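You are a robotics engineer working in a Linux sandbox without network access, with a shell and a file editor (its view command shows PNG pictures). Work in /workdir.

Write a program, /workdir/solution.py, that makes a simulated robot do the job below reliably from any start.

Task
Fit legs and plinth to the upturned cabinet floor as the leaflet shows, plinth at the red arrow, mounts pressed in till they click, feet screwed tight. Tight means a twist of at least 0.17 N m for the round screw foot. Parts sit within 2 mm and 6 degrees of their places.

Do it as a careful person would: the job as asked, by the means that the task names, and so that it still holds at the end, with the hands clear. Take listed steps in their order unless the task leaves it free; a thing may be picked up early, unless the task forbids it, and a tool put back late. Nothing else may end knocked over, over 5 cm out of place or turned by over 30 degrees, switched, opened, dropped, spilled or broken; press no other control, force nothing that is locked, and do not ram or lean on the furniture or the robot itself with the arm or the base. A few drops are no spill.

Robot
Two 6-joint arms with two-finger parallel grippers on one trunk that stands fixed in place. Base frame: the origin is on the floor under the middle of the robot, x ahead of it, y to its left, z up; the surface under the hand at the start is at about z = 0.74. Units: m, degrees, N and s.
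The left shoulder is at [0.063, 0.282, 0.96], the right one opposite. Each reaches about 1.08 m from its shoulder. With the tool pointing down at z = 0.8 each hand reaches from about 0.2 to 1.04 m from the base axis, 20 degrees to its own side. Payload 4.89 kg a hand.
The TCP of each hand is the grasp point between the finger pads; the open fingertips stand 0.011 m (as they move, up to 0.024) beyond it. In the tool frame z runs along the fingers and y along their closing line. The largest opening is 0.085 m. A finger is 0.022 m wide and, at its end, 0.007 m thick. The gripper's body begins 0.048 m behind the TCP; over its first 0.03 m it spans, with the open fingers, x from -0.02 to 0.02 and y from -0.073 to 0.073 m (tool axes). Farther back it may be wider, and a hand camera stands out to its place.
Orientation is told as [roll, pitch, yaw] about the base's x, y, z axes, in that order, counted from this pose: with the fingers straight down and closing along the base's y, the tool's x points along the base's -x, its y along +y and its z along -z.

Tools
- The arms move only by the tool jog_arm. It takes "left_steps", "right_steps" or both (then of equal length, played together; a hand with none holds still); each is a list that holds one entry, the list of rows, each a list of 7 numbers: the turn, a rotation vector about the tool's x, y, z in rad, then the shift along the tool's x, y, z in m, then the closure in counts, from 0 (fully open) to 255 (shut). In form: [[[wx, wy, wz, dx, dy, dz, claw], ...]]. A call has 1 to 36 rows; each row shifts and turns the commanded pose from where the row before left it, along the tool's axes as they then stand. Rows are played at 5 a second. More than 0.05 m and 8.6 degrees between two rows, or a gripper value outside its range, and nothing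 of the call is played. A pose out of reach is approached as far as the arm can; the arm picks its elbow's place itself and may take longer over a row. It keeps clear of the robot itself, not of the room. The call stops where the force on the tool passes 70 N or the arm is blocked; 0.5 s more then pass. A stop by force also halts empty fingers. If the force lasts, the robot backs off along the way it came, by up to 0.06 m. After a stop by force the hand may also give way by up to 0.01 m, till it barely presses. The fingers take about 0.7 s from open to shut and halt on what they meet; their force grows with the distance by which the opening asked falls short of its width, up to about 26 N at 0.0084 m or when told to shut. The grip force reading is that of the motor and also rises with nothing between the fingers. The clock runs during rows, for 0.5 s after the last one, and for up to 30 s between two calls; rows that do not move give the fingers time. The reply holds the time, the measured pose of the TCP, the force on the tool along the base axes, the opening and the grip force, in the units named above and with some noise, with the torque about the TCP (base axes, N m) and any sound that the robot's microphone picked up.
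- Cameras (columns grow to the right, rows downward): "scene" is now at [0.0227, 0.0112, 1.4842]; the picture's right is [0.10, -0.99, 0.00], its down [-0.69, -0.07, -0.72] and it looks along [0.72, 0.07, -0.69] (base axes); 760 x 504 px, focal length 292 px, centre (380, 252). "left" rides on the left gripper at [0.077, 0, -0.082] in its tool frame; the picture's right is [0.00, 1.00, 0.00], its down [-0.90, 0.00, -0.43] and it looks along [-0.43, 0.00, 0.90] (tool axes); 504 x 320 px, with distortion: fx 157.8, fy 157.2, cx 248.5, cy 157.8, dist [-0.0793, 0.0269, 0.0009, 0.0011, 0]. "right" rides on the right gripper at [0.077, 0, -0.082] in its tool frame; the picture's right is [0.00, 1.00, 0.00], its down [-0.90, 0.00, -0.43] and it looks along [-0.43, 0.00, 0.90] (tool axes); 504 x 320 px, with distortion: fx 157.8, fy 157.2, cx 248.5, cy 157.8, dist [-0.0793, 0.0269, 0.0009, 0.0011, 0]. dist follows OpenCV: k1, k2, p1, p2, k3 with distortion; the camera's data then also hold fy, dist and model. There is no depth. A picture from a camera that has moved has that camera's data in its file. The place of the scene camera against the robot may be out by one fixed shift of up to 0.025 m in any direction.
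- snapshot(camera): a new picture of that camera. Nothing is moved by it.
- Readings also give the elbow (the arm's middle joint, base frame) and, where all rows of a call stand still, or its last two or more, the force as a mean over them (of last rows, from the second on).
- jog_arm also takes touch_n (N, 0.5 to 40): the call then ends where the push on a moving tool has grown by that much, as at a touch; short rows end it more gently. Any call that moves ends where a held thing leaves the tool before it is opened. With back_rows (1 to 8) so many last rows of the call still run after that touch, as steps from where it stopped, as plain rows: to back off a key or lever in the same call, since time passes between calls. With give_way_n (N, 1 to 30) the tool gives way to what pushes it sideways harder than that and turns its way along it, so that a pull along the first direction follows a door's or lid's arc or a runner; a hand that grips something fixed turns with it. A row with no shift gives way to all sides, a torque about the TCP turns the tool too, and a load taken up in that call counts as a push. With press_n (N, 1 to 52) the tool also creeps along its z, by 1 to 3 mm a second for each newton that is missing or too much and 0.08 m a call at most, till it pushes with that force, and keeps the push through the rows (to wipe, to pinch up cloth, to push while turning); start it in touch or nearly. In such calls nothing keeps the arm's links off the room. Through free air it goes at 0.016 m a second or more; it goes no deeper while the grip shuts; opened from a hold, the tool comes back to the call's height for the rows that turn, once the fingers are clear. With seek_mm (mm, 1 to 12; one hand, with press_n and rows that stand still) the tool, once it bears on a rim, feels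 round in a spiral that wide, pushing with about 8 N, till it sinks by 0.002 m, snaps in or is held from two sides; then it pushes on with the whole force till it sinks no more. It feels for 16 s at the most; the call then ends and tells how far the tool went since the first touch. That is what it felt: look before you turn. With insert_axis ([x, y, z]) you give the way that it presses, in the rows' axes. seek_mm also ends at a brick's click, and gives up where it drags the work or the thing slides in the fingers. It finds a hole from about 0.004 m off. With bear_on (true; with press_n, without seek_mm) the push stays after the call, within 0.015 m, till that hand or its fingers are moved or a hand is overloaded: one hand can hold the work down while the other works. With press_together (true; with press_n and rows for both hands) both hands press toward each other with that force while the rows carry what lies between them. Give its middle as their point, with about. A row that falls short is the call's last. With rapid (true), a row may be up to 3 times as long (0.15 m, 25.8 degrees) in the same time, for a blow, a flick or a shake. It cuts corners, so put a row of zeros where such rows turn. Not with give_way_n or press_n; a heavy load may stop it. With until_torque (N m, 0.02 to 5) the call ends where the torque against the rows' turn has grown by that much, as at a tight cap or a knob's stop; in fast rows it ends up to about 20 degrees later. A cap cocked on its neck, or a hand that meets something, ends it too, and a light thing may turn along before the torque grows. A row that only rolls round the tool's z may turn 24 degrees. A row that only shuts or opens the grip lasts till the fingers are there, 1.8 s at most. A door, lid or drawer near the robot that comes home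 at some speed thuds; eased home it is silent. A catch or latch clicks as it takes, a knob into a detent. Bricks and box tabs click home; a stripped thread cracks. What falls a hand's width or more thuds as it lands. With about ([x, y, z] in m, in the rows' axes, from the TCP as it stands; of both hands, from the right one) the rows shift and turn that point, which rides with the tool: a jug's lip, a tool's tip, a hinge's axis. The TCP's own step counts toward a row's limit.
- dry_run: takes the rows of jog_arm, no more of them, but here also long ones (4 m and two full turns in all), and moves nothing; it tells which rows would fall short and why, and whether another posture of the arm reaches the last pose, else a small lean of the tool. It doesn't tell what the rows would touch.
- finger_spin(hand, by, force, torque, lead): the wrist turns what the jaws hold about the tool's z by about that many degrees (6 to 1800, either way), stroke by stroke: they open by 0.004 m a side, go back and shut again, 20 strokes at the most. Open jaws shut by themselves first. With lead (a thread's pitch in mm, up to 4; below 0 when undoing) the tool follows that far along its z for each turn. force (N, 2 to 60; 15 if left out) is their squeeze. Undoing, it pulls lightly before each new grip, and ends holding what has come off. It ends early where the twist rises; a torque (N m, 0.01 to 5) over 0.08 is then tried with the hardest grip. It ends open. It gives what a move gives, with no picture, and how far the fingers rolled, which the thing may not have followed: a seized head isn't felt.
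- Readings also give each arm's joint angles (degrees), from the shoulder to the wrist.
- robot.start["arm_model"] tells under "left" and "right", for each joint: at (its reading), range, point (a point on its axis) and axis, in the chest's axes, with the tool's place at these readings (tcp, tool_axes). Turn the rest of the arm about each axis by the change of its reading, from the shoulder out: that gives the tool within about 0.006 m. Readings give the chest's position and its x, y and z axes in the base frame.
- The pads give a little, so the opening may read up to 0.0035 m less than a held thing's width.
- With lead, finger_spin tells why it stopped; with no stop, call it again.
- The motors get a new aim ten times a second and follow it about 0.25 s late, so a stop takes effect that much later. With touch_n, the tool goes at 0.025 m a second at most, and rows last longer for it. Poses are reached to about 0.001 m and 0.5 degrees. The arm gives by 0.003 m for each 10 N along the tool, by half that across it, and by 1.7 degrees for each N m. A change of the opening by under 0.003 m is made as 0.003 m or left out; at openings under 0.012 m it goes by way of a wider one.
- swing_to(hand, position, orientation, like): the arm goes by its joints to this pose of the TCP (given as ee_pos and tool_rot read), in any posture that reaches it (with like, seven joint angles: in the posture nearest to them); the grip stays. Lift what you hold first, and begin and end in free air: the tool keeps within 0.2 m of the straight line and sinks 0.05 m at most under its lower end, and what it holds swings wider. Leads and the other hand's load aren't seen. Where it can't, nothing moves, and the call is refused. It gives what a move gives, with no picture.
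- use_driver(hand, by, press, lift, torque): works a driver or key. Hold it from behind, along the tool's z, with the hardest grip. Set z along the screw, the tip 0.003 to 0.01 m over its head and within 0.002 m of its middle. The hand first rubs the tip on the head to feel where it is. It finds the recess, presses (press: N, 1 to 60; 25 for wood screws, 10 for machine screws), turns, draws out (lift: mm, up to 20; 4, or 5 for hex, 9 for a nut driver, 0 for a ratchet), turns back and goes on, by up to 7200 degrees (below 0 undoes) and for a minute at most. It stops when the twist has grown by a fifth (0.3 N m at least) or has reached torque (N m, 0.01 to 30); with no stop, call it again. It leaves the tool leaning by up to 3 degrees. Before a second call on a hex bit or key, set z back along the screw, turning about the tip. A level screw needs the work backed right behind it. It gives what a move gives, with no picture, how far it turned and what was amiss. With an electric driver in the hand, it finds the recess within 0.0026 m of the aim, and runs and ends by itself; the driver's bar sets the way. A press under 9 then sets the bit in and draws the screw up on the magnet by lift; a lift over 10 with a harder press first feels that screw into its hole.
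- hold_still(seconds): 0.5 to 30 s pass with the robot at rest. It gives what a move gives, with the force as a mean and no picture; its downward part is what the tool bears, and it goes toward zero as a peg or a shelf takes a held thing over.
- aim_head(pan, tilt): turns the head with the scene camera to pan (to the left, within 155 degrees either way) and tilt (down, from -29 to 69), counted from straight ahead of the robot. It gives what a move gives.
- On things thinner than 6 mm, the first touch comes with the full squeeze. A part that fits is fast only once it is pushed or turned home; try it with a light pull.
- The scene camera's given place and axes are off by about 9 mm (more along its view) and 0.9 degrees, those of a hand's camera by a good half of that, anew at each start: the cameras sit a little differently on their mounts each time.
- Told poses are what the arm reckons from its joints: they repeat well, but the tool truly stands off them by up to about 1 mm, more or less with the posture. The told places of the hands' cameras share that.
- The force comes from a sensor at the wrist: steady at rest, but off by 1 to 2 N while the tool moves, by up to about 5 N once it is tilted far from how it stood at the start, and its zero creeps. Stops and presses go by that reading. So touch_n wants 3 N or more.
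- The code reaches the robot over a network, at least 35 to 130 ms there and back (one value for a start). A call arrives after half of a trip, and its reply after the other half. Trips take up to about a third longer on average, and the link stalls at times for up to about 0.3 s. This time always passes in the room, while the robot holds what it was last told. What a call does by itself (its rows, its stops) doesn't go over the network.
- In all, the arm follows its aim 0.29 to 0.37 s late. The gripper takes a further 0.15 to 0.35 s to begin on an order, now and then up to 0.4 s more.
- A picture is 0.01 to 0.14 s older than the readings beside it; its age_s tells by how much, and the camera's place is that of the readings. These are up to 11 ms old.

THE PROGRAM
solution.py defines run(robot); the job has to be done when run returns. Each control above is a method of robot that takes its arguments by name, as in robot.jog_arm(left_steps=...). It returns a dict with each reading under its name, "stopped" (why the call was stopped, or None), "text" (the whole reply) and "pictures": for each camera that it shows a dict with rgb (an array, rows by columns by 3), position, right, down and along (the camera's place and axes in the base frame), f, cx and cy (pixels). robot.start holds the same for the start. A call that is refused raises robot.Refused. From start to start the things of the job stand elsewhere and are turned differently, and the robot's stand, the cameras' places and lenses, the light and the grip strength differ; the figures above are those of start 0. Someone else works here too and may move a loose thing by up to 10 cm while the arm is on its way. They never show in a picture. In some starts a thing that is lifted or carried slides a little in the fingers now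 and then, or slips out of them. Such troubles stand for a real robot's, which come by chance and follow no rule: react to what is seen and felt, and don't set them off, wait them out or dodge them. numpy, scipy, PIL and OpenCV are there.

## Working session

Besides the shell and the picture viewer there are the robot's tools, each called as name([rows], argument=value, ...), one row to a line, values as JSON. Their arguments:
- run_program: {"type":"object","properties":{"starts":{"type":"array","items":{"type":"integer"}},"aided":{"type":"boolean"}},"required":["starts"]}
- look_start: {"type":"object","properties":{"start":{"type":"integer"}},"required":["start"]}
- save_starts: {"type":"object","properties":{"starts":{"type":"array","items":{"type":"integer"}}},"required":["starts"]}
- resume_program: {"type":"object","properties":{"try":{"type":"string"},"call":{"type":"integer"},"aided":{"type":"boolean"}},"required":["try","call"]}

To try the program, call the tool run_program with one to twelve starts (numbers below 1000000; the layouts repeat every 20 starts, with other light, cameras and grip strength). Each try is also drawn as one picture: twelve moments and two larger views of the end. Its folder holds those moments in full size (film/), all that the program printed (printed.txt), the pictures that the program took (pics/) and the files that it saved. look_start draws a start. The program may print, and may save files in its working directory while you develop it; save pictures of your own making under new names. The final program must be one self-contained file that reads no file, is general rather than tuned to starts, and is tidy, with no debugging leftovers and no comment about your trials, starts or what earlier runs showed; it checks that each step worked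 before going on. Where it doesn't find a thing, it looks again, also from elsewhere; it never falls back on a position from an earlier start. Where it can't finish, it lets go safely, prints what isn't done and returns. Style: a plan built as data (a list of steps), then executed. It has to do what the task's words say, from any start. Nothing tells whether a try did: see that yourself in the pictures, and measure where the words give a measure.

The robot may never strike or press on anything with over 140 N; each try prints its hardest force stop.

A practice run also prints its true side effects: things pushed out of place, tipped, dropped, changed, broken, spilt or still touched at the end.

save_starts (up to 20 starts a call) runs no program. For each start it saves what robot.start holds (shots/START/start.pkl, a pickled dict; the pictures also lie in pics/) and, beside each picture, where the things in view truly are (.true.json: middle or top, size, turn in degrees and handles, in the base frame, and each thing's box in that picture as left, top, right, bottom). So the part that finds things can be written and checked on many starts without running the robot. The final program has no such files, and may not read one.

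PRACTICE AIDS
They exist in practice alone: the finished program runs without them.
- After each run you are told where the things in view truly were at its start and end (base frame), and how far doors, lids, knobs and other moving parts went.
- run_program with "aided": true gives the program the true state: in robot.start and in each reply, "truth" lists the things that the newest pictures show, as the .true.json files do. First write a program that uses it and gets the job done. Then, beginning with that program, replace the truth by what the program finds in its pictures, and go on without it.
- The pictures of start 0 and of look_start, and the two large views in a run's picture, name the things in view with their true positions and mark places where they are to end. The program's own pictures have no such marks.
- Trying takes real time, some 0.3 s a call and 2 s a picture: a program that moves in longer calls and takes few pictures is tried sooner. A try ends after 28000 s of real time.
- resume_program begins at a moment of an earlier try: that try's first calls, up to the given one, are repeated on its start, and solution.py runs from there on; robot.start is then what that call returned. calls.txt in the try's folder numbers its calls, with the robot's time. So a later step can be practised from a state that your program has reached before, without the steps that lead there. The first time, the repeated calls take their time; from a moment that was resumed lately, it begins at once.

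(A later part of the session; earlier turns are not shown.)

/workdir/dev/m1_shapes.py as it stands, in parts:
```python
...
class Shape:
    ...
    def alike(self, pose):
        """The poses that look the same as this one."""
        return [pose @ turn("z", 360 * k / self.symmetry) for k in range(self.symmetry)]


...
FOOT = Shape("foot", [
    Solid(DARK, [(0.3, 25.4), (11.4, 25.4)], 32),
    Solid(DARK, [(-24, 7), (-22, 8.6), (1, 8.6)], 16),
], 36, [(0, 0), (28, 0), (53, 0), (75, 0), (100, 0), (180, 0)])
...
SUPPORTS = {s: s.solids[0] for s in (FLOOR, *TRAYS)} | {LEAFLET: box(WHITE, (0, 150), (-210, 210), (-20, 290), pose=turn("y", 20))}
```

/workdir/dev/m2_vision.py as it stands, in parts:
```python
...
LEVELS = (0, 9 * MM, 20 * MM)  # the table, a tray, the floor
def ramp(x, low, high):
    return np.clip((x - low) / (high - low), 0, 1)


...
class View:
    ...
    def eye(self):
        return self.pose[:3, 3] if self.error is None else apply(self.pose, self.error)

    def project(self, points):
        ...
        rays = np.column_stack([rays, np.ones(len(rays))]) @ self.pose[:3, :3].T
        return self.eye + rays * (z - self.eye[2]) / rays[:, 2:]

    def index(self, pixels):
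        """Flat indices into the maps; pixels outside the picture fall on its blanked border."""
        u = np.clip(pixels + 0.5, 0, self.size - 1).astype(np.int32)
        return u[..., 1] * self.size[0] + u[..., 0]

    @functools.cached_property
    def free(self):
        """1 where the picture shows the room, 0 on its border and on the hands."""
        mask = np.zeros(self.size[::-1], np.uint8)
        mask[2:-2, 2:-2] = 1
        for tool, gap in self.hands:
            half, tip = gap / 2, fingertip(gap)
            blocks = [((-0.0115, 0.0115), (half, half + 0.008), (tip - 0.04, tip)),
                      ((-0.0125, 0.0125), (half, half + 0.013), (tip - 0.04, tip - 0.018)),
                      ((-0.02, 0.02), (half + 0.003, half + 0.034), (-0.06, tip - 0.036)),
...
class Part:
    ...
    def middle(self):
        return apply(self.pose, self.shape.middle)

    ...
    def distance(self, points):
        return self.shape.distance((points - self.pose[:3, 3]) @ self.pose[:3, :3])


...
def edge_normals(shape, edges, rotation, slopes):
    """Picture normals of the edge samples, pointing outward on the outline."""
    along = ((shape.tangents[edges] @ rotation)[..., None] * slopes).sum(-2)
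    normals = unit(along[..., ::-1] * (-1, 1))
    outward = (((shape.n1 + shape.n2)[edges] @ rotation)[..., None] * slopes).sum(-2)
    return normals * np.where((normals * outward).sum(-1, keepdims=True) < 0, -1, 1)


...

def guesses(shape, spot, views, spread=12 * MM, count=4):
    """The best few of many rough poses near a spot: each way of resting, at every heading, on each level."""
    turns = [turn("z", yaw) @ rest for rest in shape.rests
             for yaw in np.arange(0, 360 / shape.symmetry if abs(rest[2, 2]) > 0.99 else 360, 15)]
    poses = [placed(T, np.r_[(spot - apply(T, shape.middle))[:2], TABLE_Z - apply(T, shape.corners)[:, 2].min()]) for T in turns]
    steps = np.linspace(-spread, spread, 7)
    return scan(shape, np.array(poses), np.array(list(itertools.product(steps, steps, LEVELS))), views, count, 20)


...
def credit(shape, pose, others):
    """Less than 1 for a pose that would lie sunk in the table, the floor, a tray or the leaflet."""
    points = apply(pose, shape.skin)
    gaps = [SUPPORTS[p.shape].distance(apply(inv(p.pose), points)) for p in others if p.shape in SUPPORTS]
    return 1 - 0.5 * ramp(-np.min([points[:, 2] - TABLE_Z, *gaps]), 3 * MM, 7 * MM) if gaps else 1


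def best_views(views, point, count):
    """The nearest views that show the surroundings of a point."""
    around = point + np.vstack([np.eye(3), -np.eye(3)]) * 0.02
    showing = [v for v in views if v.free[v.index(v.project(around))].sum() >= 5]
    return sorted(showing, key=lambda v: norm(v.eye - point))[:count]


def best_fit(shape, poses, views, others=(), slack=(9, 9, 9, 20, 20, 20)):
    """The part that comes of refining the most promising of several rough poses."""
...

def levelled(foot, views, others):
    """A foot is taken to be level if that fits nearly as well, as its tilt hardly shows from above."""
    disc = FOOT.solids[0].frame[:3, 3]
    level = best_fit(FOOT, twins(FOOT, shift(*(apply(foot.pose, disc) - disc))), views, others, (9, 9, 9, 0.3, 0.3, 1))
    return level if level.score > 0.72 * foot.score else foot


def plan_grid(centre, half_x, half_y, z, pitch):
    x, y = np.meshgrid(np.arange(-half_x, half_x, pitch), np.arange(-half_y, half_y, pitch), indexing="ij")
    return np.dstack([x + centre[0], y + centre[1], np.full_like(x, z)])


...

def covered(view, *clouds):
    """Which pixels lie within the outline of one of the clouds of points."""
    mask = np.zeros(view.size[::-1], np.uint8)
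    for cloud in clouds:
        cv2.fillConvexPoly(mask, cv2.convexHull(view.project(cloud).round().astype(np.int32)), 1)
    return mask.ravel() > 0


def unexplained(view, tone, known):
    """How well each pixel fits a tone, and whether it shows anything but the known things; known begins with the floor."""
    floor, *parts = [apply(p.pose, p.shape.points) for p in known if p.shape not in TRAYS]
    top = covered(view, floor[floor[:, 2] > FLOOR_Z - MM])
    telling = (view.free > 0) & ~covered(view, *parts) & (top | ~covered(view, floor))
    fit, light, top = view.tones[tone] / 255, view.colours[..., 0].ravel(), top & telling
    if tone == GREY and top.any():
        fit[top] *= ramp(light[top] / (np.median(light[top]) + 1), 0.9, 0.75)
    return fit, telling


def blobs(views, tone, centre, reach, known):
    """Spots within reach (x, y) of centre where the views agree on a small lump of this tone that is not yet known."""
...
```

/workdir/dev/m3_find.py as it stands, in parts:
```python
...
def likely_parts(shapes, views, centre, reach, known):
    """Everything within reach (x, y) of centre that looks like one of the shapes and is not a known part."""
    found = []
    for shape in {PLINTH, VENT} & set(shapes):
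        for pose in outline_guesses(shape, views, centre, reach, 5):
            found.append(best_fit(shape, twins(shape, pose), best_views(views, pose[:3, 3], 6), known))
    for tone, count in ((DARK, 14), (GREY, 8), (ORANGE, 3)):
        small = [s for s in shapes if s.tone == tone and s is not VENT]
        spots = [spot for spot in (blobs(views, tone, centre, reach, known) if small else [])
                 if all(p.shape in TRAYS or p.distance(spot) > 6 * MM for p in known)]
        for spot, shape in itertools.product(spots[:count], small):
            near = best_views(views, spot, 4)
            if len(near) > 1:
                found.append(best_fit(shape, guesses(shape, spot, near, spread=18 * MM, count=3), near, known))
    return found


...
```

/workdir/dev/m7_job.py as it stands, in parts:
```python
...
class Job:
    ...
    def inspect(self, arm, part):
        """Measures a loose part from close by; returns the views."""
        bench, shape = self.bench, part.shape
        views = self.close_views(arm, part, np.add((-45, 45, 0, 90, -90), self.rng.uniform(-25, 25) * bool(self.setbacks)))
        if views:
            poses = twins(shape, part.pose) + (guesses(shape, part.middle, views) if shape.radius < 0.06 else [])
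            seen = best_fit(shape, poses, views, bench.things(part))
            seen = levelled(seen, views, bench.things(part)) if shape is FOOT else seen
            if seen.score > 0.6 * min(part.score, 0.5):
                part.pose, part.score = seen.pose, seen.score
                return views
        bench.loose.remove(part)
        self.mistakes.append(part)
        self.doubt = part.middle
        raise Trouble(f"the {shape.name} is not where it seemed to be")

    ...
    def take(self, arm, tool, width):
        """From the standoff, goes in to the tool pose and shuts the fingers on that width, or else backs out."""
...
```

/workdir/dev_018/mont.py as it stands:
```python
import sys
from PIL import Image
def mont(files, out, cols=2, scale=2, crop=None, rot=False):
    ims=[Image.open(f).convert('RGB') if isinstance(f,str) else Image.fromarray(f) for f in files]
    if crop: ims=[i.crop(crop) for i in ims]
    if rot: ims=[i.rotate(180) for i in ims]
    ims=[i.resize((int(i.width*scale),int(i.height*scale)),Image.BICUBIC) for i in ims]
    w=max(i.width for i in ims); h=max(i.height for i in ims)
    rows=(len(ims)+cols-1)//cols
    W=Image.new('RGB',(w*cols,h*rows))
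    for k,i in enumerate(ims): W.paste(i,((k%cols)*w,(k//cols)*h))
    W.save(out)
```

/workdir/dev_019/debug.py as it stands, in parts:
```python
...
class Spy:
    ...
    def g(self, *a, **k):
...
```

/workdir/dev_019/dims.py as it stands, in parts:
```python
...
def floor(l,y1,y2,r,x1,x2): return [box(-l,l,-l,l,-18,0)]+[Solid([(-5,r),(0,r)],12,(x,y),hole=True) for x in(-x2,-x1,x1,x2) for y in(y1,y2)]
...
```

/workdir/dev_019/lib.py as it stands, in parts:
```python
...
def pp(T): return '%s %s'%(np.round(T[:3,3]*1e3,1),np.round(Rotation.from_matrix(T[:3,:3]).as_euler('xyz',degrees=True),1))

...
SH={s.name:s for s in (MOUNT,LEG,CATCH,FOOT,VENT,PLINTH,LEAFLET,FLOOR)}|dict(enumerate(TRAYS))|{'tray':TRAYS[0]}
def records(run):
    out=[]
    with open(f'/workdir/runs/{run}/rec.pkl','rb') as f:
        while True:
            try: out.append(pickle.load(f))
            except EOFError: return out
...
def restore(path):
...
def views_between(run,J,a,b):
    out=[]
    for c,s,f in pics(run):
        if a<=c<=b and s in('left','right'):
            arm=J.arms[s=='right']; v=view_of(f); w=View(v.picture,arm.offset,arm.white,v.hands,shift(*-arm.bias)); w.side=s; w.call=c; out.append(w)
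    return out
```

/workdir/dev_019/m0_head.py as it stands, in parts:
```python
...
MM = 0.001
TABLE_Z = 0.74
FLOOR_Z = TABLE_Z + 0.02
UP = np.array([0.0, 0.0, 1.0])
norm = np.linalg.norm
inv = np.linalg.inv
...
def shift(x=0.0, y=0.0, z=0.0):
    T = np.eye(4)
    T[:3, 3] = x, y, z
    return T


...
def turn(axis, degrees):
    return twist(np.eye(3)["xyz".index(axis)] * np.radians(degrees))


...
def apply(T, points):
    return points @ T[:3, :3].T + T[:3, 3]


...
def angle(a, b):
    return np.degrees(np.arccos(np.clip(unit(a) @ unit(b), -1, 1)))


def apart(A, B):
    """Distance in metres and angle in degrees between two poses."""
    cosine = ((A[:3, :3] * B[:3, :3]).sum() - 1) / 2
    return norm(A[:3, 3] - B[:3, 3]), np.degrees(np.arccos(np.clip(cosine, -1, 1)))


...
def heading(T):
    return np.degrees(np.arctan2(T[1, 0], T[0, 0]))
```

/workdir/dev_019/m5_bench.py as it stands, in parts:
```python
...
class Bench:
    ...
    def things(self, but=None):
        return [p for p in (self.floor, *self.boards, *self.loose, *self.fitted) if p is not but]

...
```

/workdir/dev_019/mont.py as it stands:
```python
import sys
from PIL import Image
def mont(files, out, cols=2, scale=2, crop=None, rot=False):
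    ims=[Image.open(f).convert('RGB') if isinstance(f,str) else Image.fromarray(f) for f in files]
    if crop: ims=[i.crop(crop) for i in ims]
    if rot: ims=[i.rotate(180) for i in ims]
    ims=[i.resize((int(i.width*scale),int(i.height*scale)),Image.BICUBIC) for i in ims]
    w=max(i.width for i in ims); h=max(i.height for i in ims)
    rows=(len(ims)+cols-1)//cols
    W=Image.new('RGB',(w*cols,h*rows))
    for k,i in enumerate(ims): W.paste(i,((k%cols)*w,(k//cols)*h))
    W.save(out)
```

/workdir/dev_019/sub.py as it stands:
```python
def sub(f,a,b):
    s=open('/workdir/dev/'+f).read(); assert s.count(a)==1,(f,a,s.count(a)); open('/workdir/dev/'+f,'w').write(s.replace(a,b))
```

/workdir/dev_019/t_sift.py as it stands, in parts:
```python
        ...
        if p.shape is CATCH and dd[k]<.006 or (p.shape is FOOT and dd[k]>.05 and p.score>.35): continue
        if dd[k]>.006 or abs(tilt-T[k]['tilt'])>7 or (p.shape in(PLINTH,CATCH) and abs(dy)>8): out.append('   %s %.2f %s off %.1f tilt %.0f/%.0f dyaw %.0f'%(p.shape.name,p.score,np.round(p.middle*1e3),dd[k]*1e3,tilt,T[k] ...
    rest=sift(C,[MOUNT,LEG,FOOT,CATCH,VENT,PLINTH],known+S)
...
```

```bash
cd /workdir; cat > /tmp/a.py <<'E'
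from lib import *
import collections
D=collections.defaultdict(list)
for run in sorted(os.listdir('/workdir/runs')):
    if not run.startswith(('018','019')): continue
    prev=None
    for r in records(run):
        if r['kind']=='gauge':
            sh=SH[r['shape']]; c,g=r['nominal'],r['grip']
            d=(apply(g,sh.middle)-apply(c,sh.middle))*1e3
            e=Rotation.from_matrix((g@inv(c))[:3,:3]).as_euler('xyz',degrees=True)
            # in the part's frame: error at the part's origin, tilt and yaw
            P=inv(c)@g; tilt=angle(P[:3,2],UP); yaw=heading(P)
            D[r['shape'],prev].append(np.r_[d,e,P[:3,3]*1e3,tilt,yaw if sh is not FOOT else 0])
        prev=r['kind']
for k,v in sorted(D.items(),key=str):
    v=np.array(v); lat=np.hypot(v[:,6],v[:,7])
    print(k,len(v),'lat pct50/75/90/97',np.percentile(lat,[50,75,90,97]),'z',np.percentile(abs(v[:,8]),[50,75,90,97]),'tilt',np.percentile(v[:,9],[50,75,90,97]),'yaw',np.percentile(abs(v[:,10]),[50,75,90,97]))
for k,v in sorted(D.items(),key=str):
    v=np.array(v); lat=np.hypot(v[:,6],v[:,7])
    if k[1]=='inspect':
        print(k)
        for x in v[(lat>2)|(v[:,9]>3)|(abs(v[:,8])>2.5)|(abs(v[:,10])>3)]: print('   ',x)
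E
dev/py /tmp/a.py; cat runs/018_*/printed.txt runs/019_*/printed.txt | grep setback | sort | uniq -c | sort -rn
```

```text
('catch', 'inspect') 32 lat pct50/75/90/97 [0.8 1.4 1.7 1.9] z [0.8 1.5 1.8 1.9] tilt [0.7 1.1 1.9 2.4] yaw [0.2 0.3 0.5 0.8]
('foot', 'gauge') 4 lat pct50/75/90/97 [0.4 0.7 0.7 0.8] z [0.7 1.5 2.3 2.6] tilt [1.1 1.5 1.5 1.5] yaw [0. 0. 0. 0.]
('foot', 'inspect') 62 lat pct50/75/90/97 [1.  1.4 2.  2.4] z [0.8 1.4 2.1 3.3] tilt [ 3.4  4.4  5.4 13.4] yaw [0. 0. 0. 0.]
('foot', 'seat') 3 lat pct50/75/90/97 [0.8 0.9 0.9 0.9] z [0.6 0.8 1.  1. ] tilt [1.4 1.7 2.  2.1] yaw [0. 0. 0. 0.]
('leg', 'gauge') 10 lat pct50/75/90/97 [1.  1.5 1.7 2.6] z [1.5 2.1 3.8 4.6] tilt [0.6 0.9 1.3 2.4] yaw [0.8 1.2 1.3 1.8]
('leg', 'inspect') 62 lat pct50/75/90/97 [ 0.8  1.3  1.9 12.3] z [0.6 1.  2.  4.1] tilt [0.6 1.1 1.4 2.5] yaw [0.7 1.3 2.4 3.1]
('leg', 'seat') 2 lat pct50/75/90/97 [0.4 0.6 0.7 0.7] z [2.5 3.2 3.7 3.9] tilt [0.6 0.9 1.  1. ] yaw [0.6 0.7 0.8 0.9]
('mount', 'gauge') 9 lat pct50/75/90/97 [1.  1.6 1.7 2. ] z [1.  1.5 1.6 1.7] tilt [1.7 1.8 2.3 3.4] yaw [0.8 1.1 1.3 1.4]
('mount', 'inspect') 71 lat pct50/75/90/97 [0.8 1.5 2.3 3.1] z [0.6 1.6 3.1 8.8] tilt [1.  1.7 3.5 8. ] yaw [0.4 0.7 1.1 2.2]
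('mount', 'seat') 9 lat pct50/75/90/97 [1.2 1.7 2.8 3.8] z [1.3 4.6 8.6 8.9] tilt [1.7 3.1 4.1 5. ] yaw [0.6 0.6 1.  1.1]
('plinth', 'gauge') 2 lat pct50/75/90/97 [0.6 0.6 0.6 0.6] z [6.2 6.7 6.9 7. ] tilt [0.4 0.6 0.7 0.8] yaw [0.1 0.1 0.1 0.1]
('plinth', 'inspect') 13 lat pct50/75/90/97 [0.6 0.8 1.  1.8] z [0.6 0.7 1.3 1.7] tilt [0.2 0.4 0.6 1.2] yaw [0.2 0.2 0.3 0.4]
('plinth', 'seat') 2 lat pct50/75/90/97 [1.1 1.2 1.2 1.2] z [5.2 5.3 5.3 5.3] tilt [0.3 0.4 0.4 0.4] yaw [0. 0. 0. 0.]
('vent', 'gauge') 3 lat pct50/75/90/97 [2.3 2.9 3.2 3.4] z [ 3.7 21.  31.4 36.2] tilt [  0.4  90.  143.8 168.9] yaw [0.5 0.6 0.7 0.8]
('vent', 'inspect') 13 lat pct50/75/90/97 [1.2 2.1 4.2 6.7] z [ 0.8  1.2  3.3 26.1] tilt [  0.5   0.8   1.2 113.3] yaw [0.3 0.4 0.6 4.7]
('vent', 'seat') 2 lat pct50/75/90/97 [1.5 1.9 2.2 2.3] z [6.1 7.6 8.5 8.9] tilt [0.6 0.7 0.7 0.7] yaw [0.4 0.5 0.5 0.5]
('catch', 'inspect')
    [-1.8  1.1 -1.  -0.2  0.1  0.4  1.2 -1.8  1.   0.2 -0.4]
    [ 0.5  1.   2.1 -0.7 -3.5  0.3 -1.  -0.3 -1.4  3.6 -0.4]
    [ 1.6  0.3 -2.6 -0.4  0.5  0.1 -0.3 -1.6  2.5  0.7 -0.1]
('foot', 'inspect')
    [-1.1  0.2  1.8 -1.  -4.4  0.4  0.6  0.1 -1.8  4.5  0. ]
    [-0.2 -0.9  0.6  5.2 -2.9  0.2  0.2 -0.3 -0.6  6.   0. ]
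    [ 0.8  0.4 -0.2 -3.9 -1.3 -0.8 -0.3  0.9  0.1  4.   0. ]
    [-1.1  0.5  1.  -2.2 -2.7  6.3  0.9 -0.1 -1.   3.5  0. ]
    [ 0.7  0.  -4.9  3.7 11.9 -5.9  0.2  0.8  4.7 12.4  0. ]
    [-1.6  0.3  1.2 -0.9 -4.6  2.   1.   0.4 -1.2  4.7  0. ]
    [-0.1  0.3 -0.3  3.7 -2.4 -9.  -0.6  0.4  0.3  4.4  0. ]
    [-1.3  0.8  0.7 -0.7 -3.9  4.3  0.7  0.8 -0.8  4.   0. ]
    [ 0.2  0.6  0.4  0.5 -3.7  9.4 -0.5  0.8 -0.4  3.7  0. ]
    [-1.6  0.3  1.4 -0.7 -5.1  9.1 -1.  -0.2 -1.4  5.2  0. ]
    [-1.5  0.8  1.3  1.2 -4.  -5.9  0.8  1.1 -1.3  4.2  0. ]
    [ 1.4  0.2  0.9 -4.3 -3.5  8.2 -1.7  0.7 -0.9  5.6  0. ]
    [ 1.2  0.4 -2.2 -3.2  0.2  0.2  0.   1.9  1.5  3.1  0. ]
    [-0.2  0.4  0.6 -1.1 -3.8 -5.3 -0.3  0.1 -0.6  4.   0. ]
    [-2.9  0.1  2.3  1.9 -5.  -1.1  2.4 -0.1 -2.3  5.4  0. ]
    [-1.8 -0.1  0.6  1.2 -3.5  0.2  1.4 -0.2 -0.6  3.7  0. ]
    [-2.9 -0.6  2.6  0.6 -4.4  2.2  2.5 -0.1 -2.6  4.4  0. ]
    [-0.5  0.6  3.1 -0.6 -5.  -0.7 -0.1  0.5 -3.2  5.   0. ]
    [ 0.8  0.6  0.7 -0.4 -3.8  0.6 -1.1  0.8 -0.7  3.9  0. ]
    [ -1.5   0.9   1.4   0.7  -4.3 -10.1   0.8   1.1  -1.4   4.4   0. ]
    [-0.7  1.1 -0.4 -3.5 -1.6  4.6  0.8  0.1  0.4  4.3  0. ]
    [-0.8  0.5  1.4  2.2 -4.2  1.2  0.2  0.8 -1.4  4.7  0. ]
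    [ 0.4 -1.4  1.4  8.7  7.6  2.7  0.3  0.4 -1.5 11.7  0. ]
    [ 3.2  2.1 -4.2 -4.7 17.5  4.9 -0.2 -2.   3.9 18.1  0. ]
    [-1.7 -0.1  1.1  0.  -4.  -5.1  1.3  0.1 -1.1  4.   0. ]
    [-0.1  0.2  1.   1.1  3.   1.5  0.5  0.2 -1.   3.2  0. ]
    [ 1.7  0.2 -3.1  0.9 -2.5  5.3 -2.7  0.7  2.5  2.5  0. ]
    [-0.5  0.3  0.8  0.  -4.2  1.3  0.   0.3 -0.8  4.2  0. ]
    [-0.8  0.6  0.4  1.4 -3.4  7.9  0.3  0.9 -0.4  3.7  0. ]
    [ 0.7 -0.5  1.3 -2.4  2.4 -7.7 -0.3 -0.8 -1.3  3.4  0. ]
    [-2.2 -0.1  1.8  0.6  2.6 -0.8  0.  -2.1  2.2  2.7  0. ]
    [-0.5  0.6  1.3 -1.9 -5.  -4.6 -0.1  0.3 -1.4  5.3  0. ]
    [ 5.3  0.2 -1.4 -1.6 32.4 -2.3 -0.1 -1.4  1.7 32.5  0. ]
    [-0.4  1.7 -0.7 -3.  -1.   9.4  0.5  1.3  0.7  3.2  0. ]
    [ 1.4  0.6 -0.9  1.8 -4.1  7.7 -1.6  1.1  0.9  4.5  0. ]
    [-2.5  0.4 -0.6 -0.3 -0.6  8.3  1.1 -2.1  0.6  0.7  0. ]
    [-1.   0.3 -1.4  1.6  3.5  7.6  1.1  0.6  1.5  3.6  0. ]
    [-2.6  0.6 -0.7 -1.1 -4.4  1.8  2.1  0.1  0.6  4.5  0. ]
('leg', 'inspect')
    [ 0.4  0.1  4.9  0.   0.1  0.8 -0.4  0.1 -4.9  0.1 -0.8]
    [ 1.8  0.3 -3.9  1.3 -0.2  1.4 -1.8 -0.2  3.9  1.3 -1.4]
    [ 0.6  0.3 -0.9  0.8  0.5  3.2 -0.8  0.1  0.9  0.9 -3.2]
    [ -1.6   0.7  24.   -0.6  25.4  -0.4   0.6 -15.1   3.6  25.4   0.5]
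    [ -3.2   0.4  13.2  -0.5   2.   -0.    0.4 -12.9  -0.3   2.    0.5]
    [ -0.5   0.1  12.4   1.1  -0.8   0.9   0.8  -0.3 -12.4   1.4  -0.9]
    [  2.   -0.1  13.9  -0.3   5.1   0.2  -0.  -12.1   1.8   5.1   0.3]
    [-0.5  0.1  0.8  1.6 -0.1  3.1  0.5 -0.5 -0.8  1.7 -3.1]
    [-2.2  0.3  0.9  1.1 -0.3  3.2  2.3 -0.1 -0.9  1.2 -3.2]
    [ 1.1 -0.1 -2.5  0.6  0.5  0.8 -0.3  1.3  2.5  0.7 -0.8]
('mount', 'inspect')
    [ 2.7 -0.3 -1.1 -0.2  1.1 -0.1  0.2 -2.8  1.1  1.1  0.1]
    [ 2.9  1.8  1.  -2.4  5.4 -2.2 -2.  -0.8  3.1  5.6 -2.8]
    [ 0.5  0.3  5.2  0.4  0.8 -0.7  0.3  0.6 -5.2  0.9  0.8]
    [ 1.1  0.2 -2.8  1.  -0.2 -0.7 -0.1 -1.   2.8  1.   0.7]
    [ 2.2  0.4  2.4  0.5 -0.8  0.1  0.3  1.8 -2.6  0.9 -0.1]
    [ 4.5  0.5  9.7  0.6  9.   1.9 -0.4 -6.6 -9.   9.  -1.7]
    [ 5.7 -0.9 10.1 -0.8  8.   0.4  0.8 -7.8 -9.2  8.1 -0.6]
    [-2.4  0.6 -0.1  1.7  0.3  0.5 -0.4  2.3  0.1  1.7 -0.5]
    [ 0.4  0.8 -0.5  0.2  3.5 -0.5 -0.8 -0.7  0.6  3.5  0.5]
    [ 0.2  0.9  0.4  2.1 -3.4 -0.4  0.7 -0.2 -0.4  4.   0.1]
    [-2.2  0.6  7.5  0.7  0.3  0.1  0.5 -3.1 -7.2  0.8 -0.1]
    [-0.2  1.2 -0.6  1.1  7.2  0.3 -1.  -0.5  0.6  7.3 -0. ]
    [ 0.3  0.3  9.3  0.9  1.   0.1 -0.2 -0.4 -9.3  1.3 -0.1]
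    [ 1.7  0.5 -2.9  0.3 -0.1 -1.6  0.5  1.7  2.9  0.3  1.6]
    [ 1.2  0.4  2.8 -0.1  8.3 -0.9  0.4  2.5 -2.6  8.3  0.8]
    [ 1.9 -0.6 -2.  -1.3 -6.6 -0.8 -0.4  1.4  1.8  6.7  1.1]
    [-0.8  0.4  3.   0.4 -1.2  0.8 -0.5  0.3 -3.1  1.3 -0.8]
    [ 3.4 -0.7  4.   0.6 -0.8 -2.4 -0.8  2.1 -4.7  1.4  2.2]
    [-1.4  0.7  2.8 -1.8 -0.3 -0.9  0.5  0.6  3.   2.  -0.4]
    [-2.4  0.5  0.5  1.4 -0.  -0.4 -0.4  2.4 -0.5  1.4  0.4]
('plinth', 'inspect')
    [ 0.8  0.6  1.  -1.5  0.6  0.5 -1.4  1.9 -1.1  1.6 -0.5]
('vent', 'inspect')
    [  -1.3    0.6    6.7 -176.2   -7.    -0.4   -1.3   -7.9   38.6  176.3   -7. ]
    [-0.  -0.1  3.8  0.3  0.4 -0.   0.1  0.2 -3.8  0.5  0. ]
    [ 2.1  0.5 -1.5  0.1 -0.1 -0.2  2.1 -0.5  1.5  0.1  0.2]
    [ 4.   1.4  0.  -0.   0.5  0.1 -4.1  1.4 -0.   0.5 -0.1]
    [-3.3 -0.1 -0.6  0.3  0.6  0.3  3.2 -0.7 -0.1  0.4  0.6]
     21 setback: the arm did not get to its place
     13 setback: the mount cannot be got at
      5 setback: the mount slipped out of the fingers
      5 setback: the leg slipped out of the fingers
      5 setback: the foot does not go in
      4 setback: the floor is no longer where it was
      4 setback: the fingers did not get round the part
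      4 setback: no foot is to be found
      4 setback: a mount has sprung out
      3 setback: the mount does not go in
      3 setback: the foot slipped out of the fingers
      3 setback: the foot is no longer where it was
      2 setback: the vent does not go in
      2 setback: the plinth is caught in something
      2 setback: the leg does not go in
      2 setback: the foot is caught in something
      2 setback: the catch slipped out of the fingers
      1 stopped: too many setbacks; not fitted: 3 x foot, 1 x plinth, 1 x vent
      1 stopped: too many setbacks; not fitted: 1 x mount, 4 x leg, 2 x catch, 4 x foot, 1 x plinth, 1 x vent
      1 stopped: too many setbacks; not fitted: 1 x foot, 1 x plinth, 1 x vent
      1 setback: the plinth does not go in
      1 setback: the foot is not where it seemed to be
      1 setback: the arm did not get through: stopped in row 7 (right hand): the force on the tool changed by as much as was asked; the commanded pose now lies on the row's line, as far along as the tool got
      1 setback: the arm did not get through: stopped in row 31 (left hand): the held thing left the tool; the commanded pose is now the measured one
      1 setback: the arm did not get through: stopped in row 3 (right hand): the force on the tool changed by as much as was asked; the commanded pose now lies on the row's line, as far along as the tool got
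      1 setback: the arm did not get through: stopped in row 18 (right hand): the held thing left the tool; the commanded pose is now the measured one
      1 setback: no vent is to be found
```

```bash
cd /workdir; cat > /tmp/e.py <<'E'
from sub import sub
sub('m2_vision.py','''    @functools.cached_property
    def free(self):''','''    def covered(self, *clouds):
        """Which pixels lie within the outline of one of the clouds of points."""
        mask = np.zeros(self.size[::-1], np.uint8)
        for cloud in clouds:
            cv2.fillConvexPoly(mask, cv2.convexHull(self.project(cloud).round().astype(np.int32)), 1)
        return cv2.dilate(mask, np.ones((3, 3), np.uint8)).ravel() > 0

    def without(self, parts):
        """This view with the parts blanked out of its maps."""
        view, keep = copy.copy(self), ~self.covered(*(apply(p.pose, p.shape.points) for p in parts))
        view.tones, view.grain = self.tones * keep, self.grain * keep
        return view

    @functools.cached_property
    def free(self):''')
sub('m0_head.py','import collections\n','import collections\nimport copy\n')
sub('m2_vision.py','''def covered(view, *clouds):
    """Which pixels lie within the outline of one of the clouds of points."""
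    mask = np.zeros(view.size[::-1], np.uint8)
    for cloud in clouds:
        cv2.fillConvexPoly(mask, cv2.convexHull(view.project(cloud).round().astype(np.int32)), 1)
    return mask.ravel() > 0


''','')
sub('m2_vision.py','''    top = covered(view, floor[floor[:, 2] > FLOOR_Z - MM])
    telling = (view.free > 0) & ~covered(view, *parts) & (top | ~covered(view, floor))''','''    top = view.covered(floor[floor[:, 2] > FLOOR_Z - MM])
    telling = (view.free > 0) & ~view.covered(*parts) & (top | ~view.covered(floor))''')
sub('m2_vision.py','''def guesses(shape, spot, views, spread=12 * MM, count=4):
    """The best few of many rough poses near a spot: each way of resting, at every heading, on each level."""
''','''def headroom(points, others):
    """How far points stay clear of the table, the floor, the trays and the leaflet."""
    gaps = [SUPPORTS[p.shape].distance(apply(inv(p.pose), points)) for p in others if p.shape in SUPPORTS]
    return np.min([points[..., 2] - TABLE_Z, *gaps], 0)


def guesses(shape, spot, views, others, spread=12 * MM, count=4):
    """The best few of many rough poses near a spot: each way of resting, at every heading, on each level there."""
    views = [view.without(p for p in others if p.shape not in SUPPORTS) for view in views]
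    levels = [z for z in LEVELS if headroom(plan_grid(spot, 0.02, 0.02, TABLE_Z + z + 4 * MM, 0.013), others).max() > 0]
''')
sub('m2_vision.py','itertools.product(steps, steps, LEVELS))), views, count, 20)','itertools.product(steps, steps, levels or LEVELS))), views, count, 20)')
sub('m2_vision.py','''    """Less than 1 for a pose that would lie sunk in the table, the floor, a tray or the leaflet."""
    points = apply(pose, shape.skin)
    gaps = [SUPPORTS[p.shape].distance(apply(inv(p.pose), points)) for p in others if p.shape in SUPPORTS]
    return 1 - 0.5 * ramp(-np.min([points[:, 2] - TABLE_Z, *gaps]), 3 * MM, 7 * MM) if gaps else 1
''','''    """Less than 1 for a pose that would lie sunk in what bears it."""
    return 1 - 0.5 * ramp(-headroom(apply(pose, shape.skin), others).min(), 3 * MM, 7 * MM) if others else 1
''')
sub('m2_vision.py','''def levelled(''','''def polished(part, views, others):
    """Tips and turns a part that fits poorly for as long as that helps, as it may lie askew on something."""
    degrees = min(0.5 / part.shape.radius, 16)
    for _ in range(4):
        moves = [turn(axis, sign * degrees) for axis in "xy" for sign in (1, -1)] + [shift(z=z * MM) for z in (8, -8)]
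        rough = [part.pose @ shift(*part.shape.middle) @ move @ shift(*-part.shape.middle) for move in moves]
        better = part if part.score > 0.5 else best_fit(part.shape, rough, views, others)
        if better.score < part.score + 0.02:
            break
        part = better
    return part


def levelled(''')
sub('m3_find.py','guesses(shape, spot, near, spread=18 * MM, count=3)','guesses(shape, spot, near, known, 18 * MM, 3)')
sub('m7_job.py','guesses(shape, part.middle, views) if','guesses(shape, part.middle, views, bench.things(part)) if')
E
dev/py /tmp/e.py
cat > dev/t_drop.py <<'E'
from lib import *
CASES=[('018_start124',454,486,'leg',(782.5,43.1)),('018_start124',535,571,'leg',(773.9,-96.8)),('018_start128',264,297,'mount',(711.6,-137.8)),
('018_start128',504,535,'leg',(944.9,162.8)),('019_start130',313,347,'leg',(846.1,-120.6)),('019_start136',435,467,'leg',(764.4,-181.9)),
('019_start136',580,611,'catch',(746.7,-30.1)),('019_start136',701,733,'catch',(786.9,138.1)),('019_start137',580,612,'mount',(771.6,-130.2)),
('019_start137',1022,1059,'mount',(835.6,-149.5)),('019_start137',1128,1159,'mount',(692,-40))]
for run,a,b,name,xy in CASES[int(sys.argv[1])::int(sys.argv[2])]:
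    J=restore('%s/state_%04d'%(run,b)); xy=np.array(xy)*MM; B=J.bench
    B.loose=[p for p in B.loose if not (p.shape.name==name and norm(p.middle[:2]-xy)<.04)]
    V=views_between(run,J,a,b)
    for tag,vs in (('all',V),('floor',V[:5]),('search',V[5:])):
        t=time.time(); known=B.things(); c=likely_parts([SH[name]],vs,xy+(.03,.04),(.2,.2),known)
        c.sort(key=lambda p:-p.score); t1=time.time()-t
        hit=[p for p in c if norm(p.middle[:2]-xy)<.03]; rest=[p for p in c if p not in hit]
        q=hit and polished(hit[0],best_views(vs,hit[0].middle,4),known)
        print(run,name,tag,len(vs),'hit',hit and '%.2f %s'%(hit[0].score,pp(hit[0].pose)),'pol',q and '%.2f'%q.score,'false',rest and '%.2f %s'%(rest[0].score,rest[0].middle*1e3),'%.1fs %.1fs'%(t1,time.time()-t-t1),flush=True)
E
(dev/py /workdir/dev/t_drop.py 0 2 > /tmp/o0 2>&1 & dev/py /workdir/dev/t_drop.py 1 2 > /tmp/o1 2>&1; wait); cat /tmp/o0 /tmp/o1
```

```text
018_start124 leg all 9 hit 0.54 [782.8  42.8 776.1] [89.3 -0.6 16.9] pol 0.54 false [] 0.4s 0.0s
018_start124 leg floor 5 hit 0.55 [782.8  42.6 776.9] [88.7 -0.8 16.6] pol 0.55 false [] 0.2s 0.0s
018_start124 leg search 4 hit 0.63 [782.4  43.1 776.9] [90.1 -0.7 17.6] pol 0.63 false 0.08 [711.5 289.7 772.2] 0.3s 0.0s
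018_start128 mount all 9 hit 0.64 [ 711.5 -137.5  772.3] [27.8 -1.4 74.5] pol 0.64 false 0.20 [553.4  64.9 781.2] 1.6s 0.0s
018_start128 mount floor 5 hit 0.59 [ 711.6 -137.3  772.5] [ -27.9    1.8 -105.5] pol 0.59 false 0.24 [ 571.5 -165.7  778.8] 0.6s 0.0s
018_start128 mount search 4 hit 0.66 [ 711.4 -137.8  772.1] [27.7 -0.1 74.4] pol 0.66 false 0.33 [918.3 -23.7 793.4] 1.2s 0.0s
019_start130 leg all 9 hit 0.47 [ 846.6 -120.7  777.2] [ 90.5  -0.2 160.7] pol 0.47 false 0.10 [ 856.6 -292.3  762.3] 1.2s 0.3s
019_start130 leg floor 5 hit 0.41 [ 847.2 -121.   777.9] [ 90.4   1.3 161.1] pol 0.41 false 0.13 [ 827.3 -212.8  755.1] 1.4s 0.3s
019_start130 leg search 4 hit 0.54 [ 846.3 -120.8  777.3] [ 90.5   0.2 160.6] pol 0.54 false 0.11 [ 856.9 -292.5  761.9] 1.0s 0.0s
019_start136 catch all 9 hit 0.56 [746.5 -30.6 760.2] [   1.1   -0.4 -143.6] pol 0.56 false 0.03 [692.3 -20.1 782.1] 0.8s 0.0s
019_start136 catch floor 5 hit 0.56 [746.5 -30.6 760.2] [   1.1   -0.4 -143.6] pol 0.56 false 0.07 [692.6 -18.9 790.7] 0.5s 0.0s
019_start136 catch search 4 hit 0.52 [746.8 -30.5 760.2] [   1.5    0.4 -144.2] pol 0.52 false 0.06 [697.4 -25.2 786.8] 0.6s 0.0s
019_start137 mount all 9 hit 0.10 [ 769.5 -135.2  770. ] [179.5   7.1 134.4] pol 0.16 false 0.32 [674.8 103.3 777.8] 1.7s 0.5s
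019_start137 mount floor 5 hit 0.34 [ 774.  -138.8  777.1] [ 26.7 -13.9 -81.6] pol 0.34 false 0.62 [674.3 106.7 779. ] 1.0s 0.3s
019_start137 mount search 4 hit 0.25 [ 775.9 -141.5  768.6] [ 27.4  -7.2 -77.7] pol 0.25 false 0.55 [672.5 106.1 778.4] 0.7s 0.3s
019_start137 mount all 9 hit 0.25 [693.2 -39.8 768.2] [ 24.5  -0.4 -15.9] pol 0.25 false 0.18 [574.8 -78.2 779.5] 1.5s 0.2s
019_start137 mount floor 5 hit 0.24 [698.9 -40.4 769.9] [22.9  3.7  0.1] pol 0.27 false 0.14 [ 583.9 -199.8  765.9] 0.7s 0.5s
019_start137 mount search 4 hit 0.35 [692.  -37.4 782.8] [101.8   0.8 172.7] pol 0.35 false 0.25 [553.2  -1.9 760.8] 0.6s 0.2s
018_start124 leg all 9 hit 0.66 [774.4 -96.6 777.1] [  89.8   -0.1 -134.9] pol 0.66 false 0.09 [ 713.9 -263.8  754.9] 0.6s 0.0s
018_start124 leg floor 5 hit 0.66 [774.4 -96.6 777.1] [  89.8   -0.1 -134.9] pol 0.66 false 0.14 [ 712.5 -229.2  764.1] 0.8s 0.0s
018_start124 leg search 4 hit 0.61 [774.3 -96.9 777. ] [  90.     0.  -135.3] pol 0.61 false [] 0.2s 0.0s
018_start128 leg all 9 hit 0.66 [944.9 162.8 757.7] [ 90.3   0.9 130.7] pol 0.66 false 0.06 [773.  213.6 783.8] 0.6s 0.0s
018_start128 leg floor 5 hit 0.57 [945.9 163.5 756. ] [ 89.3   0.7 130.8] pol 0.57 false 0.06 [775.2 199.3 780.8] 0.5s 0.0s
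018_start128 leg search 4 hit 0.66 [944.9 162.8 757.7] [ 90.3   0.9 130.7] pol 0.66 false [] 0.2s 0.0s
019_start136 leg all 9 hit 0.58 [ 765.1 -181.9  769.2] [ 91.8  27.2 -92.8] pol 0.58 false 0.06 [575.8  22.2 800.1] 0.6s 0.0s
019_start136 leg floor 5 hit 0.27 [ 722.9 -179.4  768.7] [ 89.6 -22.8  92.6] pol 0.33 false 0.12 [569.7   6.5 792.7] 0.6s 0.7s
019_start136 leg search 4 hit 0.58 [ 765.1 -181.8  769.1] [ 91.5  26.9 -92.9] pol 0.58 false 0.06 [ 577.9 -130.3  801.1] 0.4s 0.0s
019_start136 catch all 9 hit 0.37 [786.7 137.9 756.8] [  5.8  11.9 131.1] pol 0.37 false 0.08 [692.8 -15.5 791.8] 0.7s 0.3s
019_start136 catch floor 5 hit 0.47 [785.8 138.1 756.2] [  6.8  11.1 131.2] pol 0.47 false 0.09 [692.8 -15.4 791.7] 0.4s 0.3s
019_start136 catch search 4 hit 0.39 [787.2 137.9 756.2] [  6.1  12.  131.1] pol 0.39 false 0.04 [685.8 -18.4 784.9] 0.4s 0.3s
019_start137 mount all 9 hit 0.47 [ 836.3 -149.1  774. ] [166.5  13.5  40. ] pol 0.47 false 0.38 [672.5 103.2 777. ] 2.0s 0.4s
019_start137 mount floor 5 hit 0.50 [ 835.4 -150.1  773.7] [166.8  11.7  39.8] pol 0.50 false 0.64 [674.2 106.8 778.9] 1.2s 0.0s
019_start137 mount search 4 hit 0.51 [ 836.4 -149.1  774.2] [166.2  13.5  40.1] pol 0.51 false 0.59 [673.  107.  777.5] 0.5s 0.0s
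```

```bash
cd /workdir; cat > /tmp/a.py <<'E'
from lib import *
def scan2(shape, poses, moves, views, count, spacing):
    best=[]
    for chunk in np.array_split(poses, len(poses)//300+1):
        R, origins = chunk[:, :3, :3].transpose(0, 2, 1), chunk[:, :3, 3]
        scores = np.zeros((len(chunk), len(moves)))
        for view in views:
            eyes = (R @ (view.eye - origins)[..., None])[..., 0]
            edges, outline, skin = map(np.array, zip(*map(shape.rough_aspect, eyes)))
            slopes = view.slopes((shape.middle @ R + origins).mean(0))[1]
            offsets = np.round(moves @ slopes).astype(np.int32) @ np.array([1, view.size[0]], np.int32)
            def lookup(maps, points, nudge=0.0, layer=0):
                index = view.index(view.project(points @ R + origins[:, None]) + nudge) + layer * len(view.free)
                return maps.take(index.astype(np.int32)[..., None] + offsets, mode="clip")
            phases = (edge_normals(shape, edges, R, slopes) @ (1, -1j)).astype(np.complex64) ** 2
            scores += (phases[:, None] @ lookup(view.grain, shape.points[edges]))[:, 0].real / edges.shape[1]
            scores += lookup(view.tones, shape.skin[skin], 0, shape.skin_tones[skin]).mean(1, np.float32) * 0.5 / 255
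            nudge = 3 * edge_normals(shape, outline, R, slopes)
            scores -= lookup(view.tones, shape.points[outline], nudge, shape.tone).mean(1, np.float32) * 0.2 / 255
        best+=[(s.max(), shift(*moves[s.argmax()])@p) for s,p in zip(scores,chunk)]
    found=[]
    for s,pose in sorted(best,key=lambda b:-b[0])[:10*count]:
        if len(found) < count and all(apart(pose, twin)[1] > spacing for _,p in found for twin in shape.alike(p)): found.append((s,pose))
    return found
CASES=[('019_start137',580,612,'mount',(771.6,-130.2)),('019_start137',1022,1059,'mount',(835.6,-149.5)),('019_start137',1128,1159,'mount',(692,-40)),('019_start136',435,467,'leg',(764.4,-181.9))]
for run,a,b,name,xy in CASES:
    J=restore('%s/state_%04d'%(run,b)); xy=np.array(xy)*MM; B=J.bench; shape=SH[name]
    B.loose=[p for p in B.loose if not (p.shape.name==name and norm(p.middle[:2]-xy)<.04)]
    V=views_between(run,J,a,b); known=B.things()
    for tag,vs in (('all',V),('floor',V[:5]),('search',V[5:])):
        spot=min(blobs(vs,shape.tone,xy+(.03,.04),(.2,.2),known),key=lambda s:norm(s[:2]-xy)); near=best_views(vs,spot,4)
        for masked in (1,0):
            t=time.time()
            W=[v.without(p for p in known if p.shape not in SUPPORTS) for v in near] if masked else near
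            turns=Rotation.random(2000,0).as_matrix(); poses=np.tile(np.eye(4),(len(turns),1,1)); poses[:,:3,:3]=turns; poses[:,:3,3]=np.r_[spot[:2],.775]-turns@shape.middle
            st=np.linspace(-.018,.018,7); moves=np.array(list(itertools.product(st,st,np.linspace(-.02,.03,7))))
            f=scan2(shape,poses,moves,W,12,20); t1=time.time()-t
            fits=[best_fit(shape,[p],near,known) for s,p in f]
            k=np.argmax([p.score for p in fits])
            print(run,b,tag,'spot',spot[:2]*1e3,masked,'rank',k,'%.2f'%fits[k].score,fits[k].middle*1e3,'tilt %.0f'%angle(fits[k].pose[:3,2],UP),'%.1f %.1f'%(t1,time.time()-t-t1),' '.join('%.2f'%p.score for p in fits),flush=True)
E
dev/py /tmp/a.py
```

```text
019_start137 612 all spot [ 776.6 -135.2] 1 rank 0 0.51 [ 770.5 -135.9  784.7] tilt 115 1.2 1.1 0.51 0.10 0.10 0.18 0.20 0.19 0.10 0.08 0.08 0.19 0.08 0.22
019_start137 612 all spot [ 776.6 -135.2] 0 rank 0 0.51 [ 770.4 -135.9  784.7] tilt 115 1.0 1.1 0.51 0.39 0.25 0.42 0.45 0.41 0.20 0.20 0.20 0.22 0.10 0.21
019_start137 612 floor spot [ 771.6 -130.2] 1 rank 3 0.34 [ 775.  -141.3  766.5] tilt 158 1.0 1.1 0.15 0.15 0.28 0.34 0.13 0.14 0.14 0.22 0.14 0.20 0.15 0.15
019_start137 612 floor spot [ 771.6 -130.2] 0 rank 0 0.51 [ 770.5 -135.6  785.5] tilt 116 1.0 1.1 0.51 0.34 0.32 0.29 0.28 0.50 0.34 0.28 0.26 0.33 0.25 0.24
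019_start137 612 search spot [ 776.6 -135.2] 1 rank 0 0.53 [ 770.6 -135.8  784.8] tilt 115 1.0 1.1 0.53 0.22 0.10 0.16 0.23 0.10 0.14 0.18 0.11 0.08 0.08 0.22
019_start137 612 search spot [ 776.6 -135.2] 0 rank 2 0.53 [ 770.6 -135.8  784.8] tilt 115 1.0 1.2 0.53 0.25 0.53 0.46 0.53 0.53 0.20 0.23 0.20 0.24 0.21 0.13
019_start137 1059 all spot [ 830.6 -144.5] 1 rank 0 0.47 [ 836.2 -151.2  767.9] tilt 161 1.0 1.4 0.47 0.46 0.47 0.32 0.12 0.25 0.33 0.35 0.23 0.26 0.19 0.47
019_start137 1059 all spot [ 830.6 -144.5] 0 rank 0 0.47 [ 836.2 -151.2  767.9] tilt 161 1.0 1.4 0.47 0.47 0.46 0.32 0.27 0.27 0.33 0.25 0.47 0.22 0.24 0.19
019_start137 1059 floor spot [ 835.6 -144.5] 1 rank 3 0.50 [ 835.4 -152.1  767.5] tilt 162 1.0 1.4 0.50 0.49 0.50 0.50 0.22 0.36 0.26 0.32 0.26 0.29 0.22 0.32
019_start137 1059 floor spot [ 835.6 -144.5] 0 rank 10 0.50 [ 835.4 -152.1  767.5] tilt 162 1.0 1.3 0.23 0.50 0.50 0.20 0.26 0.48 0.34 0.21 0.23 0.21 0.50 0.50
019_start137 1059 search spot [ 830.6 -149.5] 1 rank 9 0.51 [ 836.2 -151.2  768.1] tilt 161 1.0 1.4 0.51 0.50 0.50 0.24 0.25 0.26 0.49 0.33 0.24 0.51 0.25 0.20
019_start137 1059 search spot [ 830.6 -149.5] 0 rank 0 0.51 [ 836.2 -151.2  768.1] tilt 161 1.0 1.4 0.51 0.50 0.50 0.25 0.49 0.33 0.50 0.49 0.21 0.50 0.26 0.25
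019_start137 1159 all spot [687. -40.] 1 rank 10 0.19 [684.7 -47.8 787.3] tilt 33 1.1 1.0 0.13 0.13 0.10 0.09 0.19 0.11 0.10 0.11 0.13 0.12 0.19 0.10
019_start137 1159 all spot [687. -40.] 0 rank 0 0.49 [692.1 -39.6 783.9] tilt 80 1.0 0.9 0.49 0.13 0.07 0.17 0.13 0.12 0.40 0.20 0.16 0.14 0.28 0.09
019_start137 1159 floor spot [692. -35.] 1 rank 3 0.15 [682.6 -53.3 753.3] tilt 134 1.1 0.9 0.10 0.08 0.13 0.15 0.12 0.14 0.11 0.09 0.10 0.10 0.08 0.09
019_start137 1159 floor spot [692. -35.] 0 rank 3 0.41 [691.9 -40.4 783.6] tilt 85 1.0 0.8 0.18 0.28 0.12 0.41 0.12 0.14 0.11 0.15 0.13 0.13 0.24 0.11
019_start137 1159 search spot [687. -40.] 1 rank 9 0.16 [695.5 -47.  757.8] tilt 138 1.1 0.9 0.15 0.15 0.11 0.09 0.09 0.15 0.15 0.13 0.09 0.16 0.07 0.16
019_start137 1159 search spot [687. -40.] 0 rank 0 0.52 [691.9 -40.1 783.9] tilt 84 1.0 0.9 0.52 0.15 0.17 0.24 0.16 0.14 0.14 0.23 0.13 0.13 0.19 0.29
019_start136 467 all spot [ 754.4 -181.9] 1 rank 0 0.58 [ 744.5 -180.6  768.7] tilt 92 1.2 1.5 0.58 0.38 0.58 0.32 0.31 0.06 0.26 0.58 0.22 0.27 0.30 0.38
019_start136 467 all spot [ 754.4 -181.9] 0 rank 0 0.58 [ 744.5 -180.6  768.7] tilt 92 1.0 1.6 0.58 0.38 0.58 0.27 0.32 0.06 0.30 0.31 0.57 0.22 0.38 0.07
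019_start136 467 floor spot [ 754.4 -166.9] 1 rank 2 0.26 [ 743.8 -177.2  765.1] tilt 71 0.9 1.3 0.21 0.11 0.26 0.17 0.18 0.10 0.14 0.14 0.16 0.11 0.09 0.22
019_start136 467 floor spot [ 754.4 -166.9] 0 rank 6 0.31 [ 743.2 -174.8  771.2] tilt 87 0.9 1.3 0.10 0.26 0.12 0.12 0.17 0.11 0.31 0.14 0.13 0.17 0.13 0.17
019_start136 467 search spot [ 754.4 -181.9] 1 rank 9 0.59 [ 744.5 -180.6  768.7] tilt 92 0.9 1.4 0.58 0.59 0.59 0.33 0.07 0.28 0.31 0.07 0.32 0.59 0.23 0.27
019_start136 467 search spot [ 754.4 -181.9] 0 rank 1 0.59 [ 744.5 -180.6  768.7] tilt 92 0.9 1.3 0.58 0.59 0.59 0.28 0.31 0.07 0.23 0.33 0.07 0.32 0.20 0.40
```

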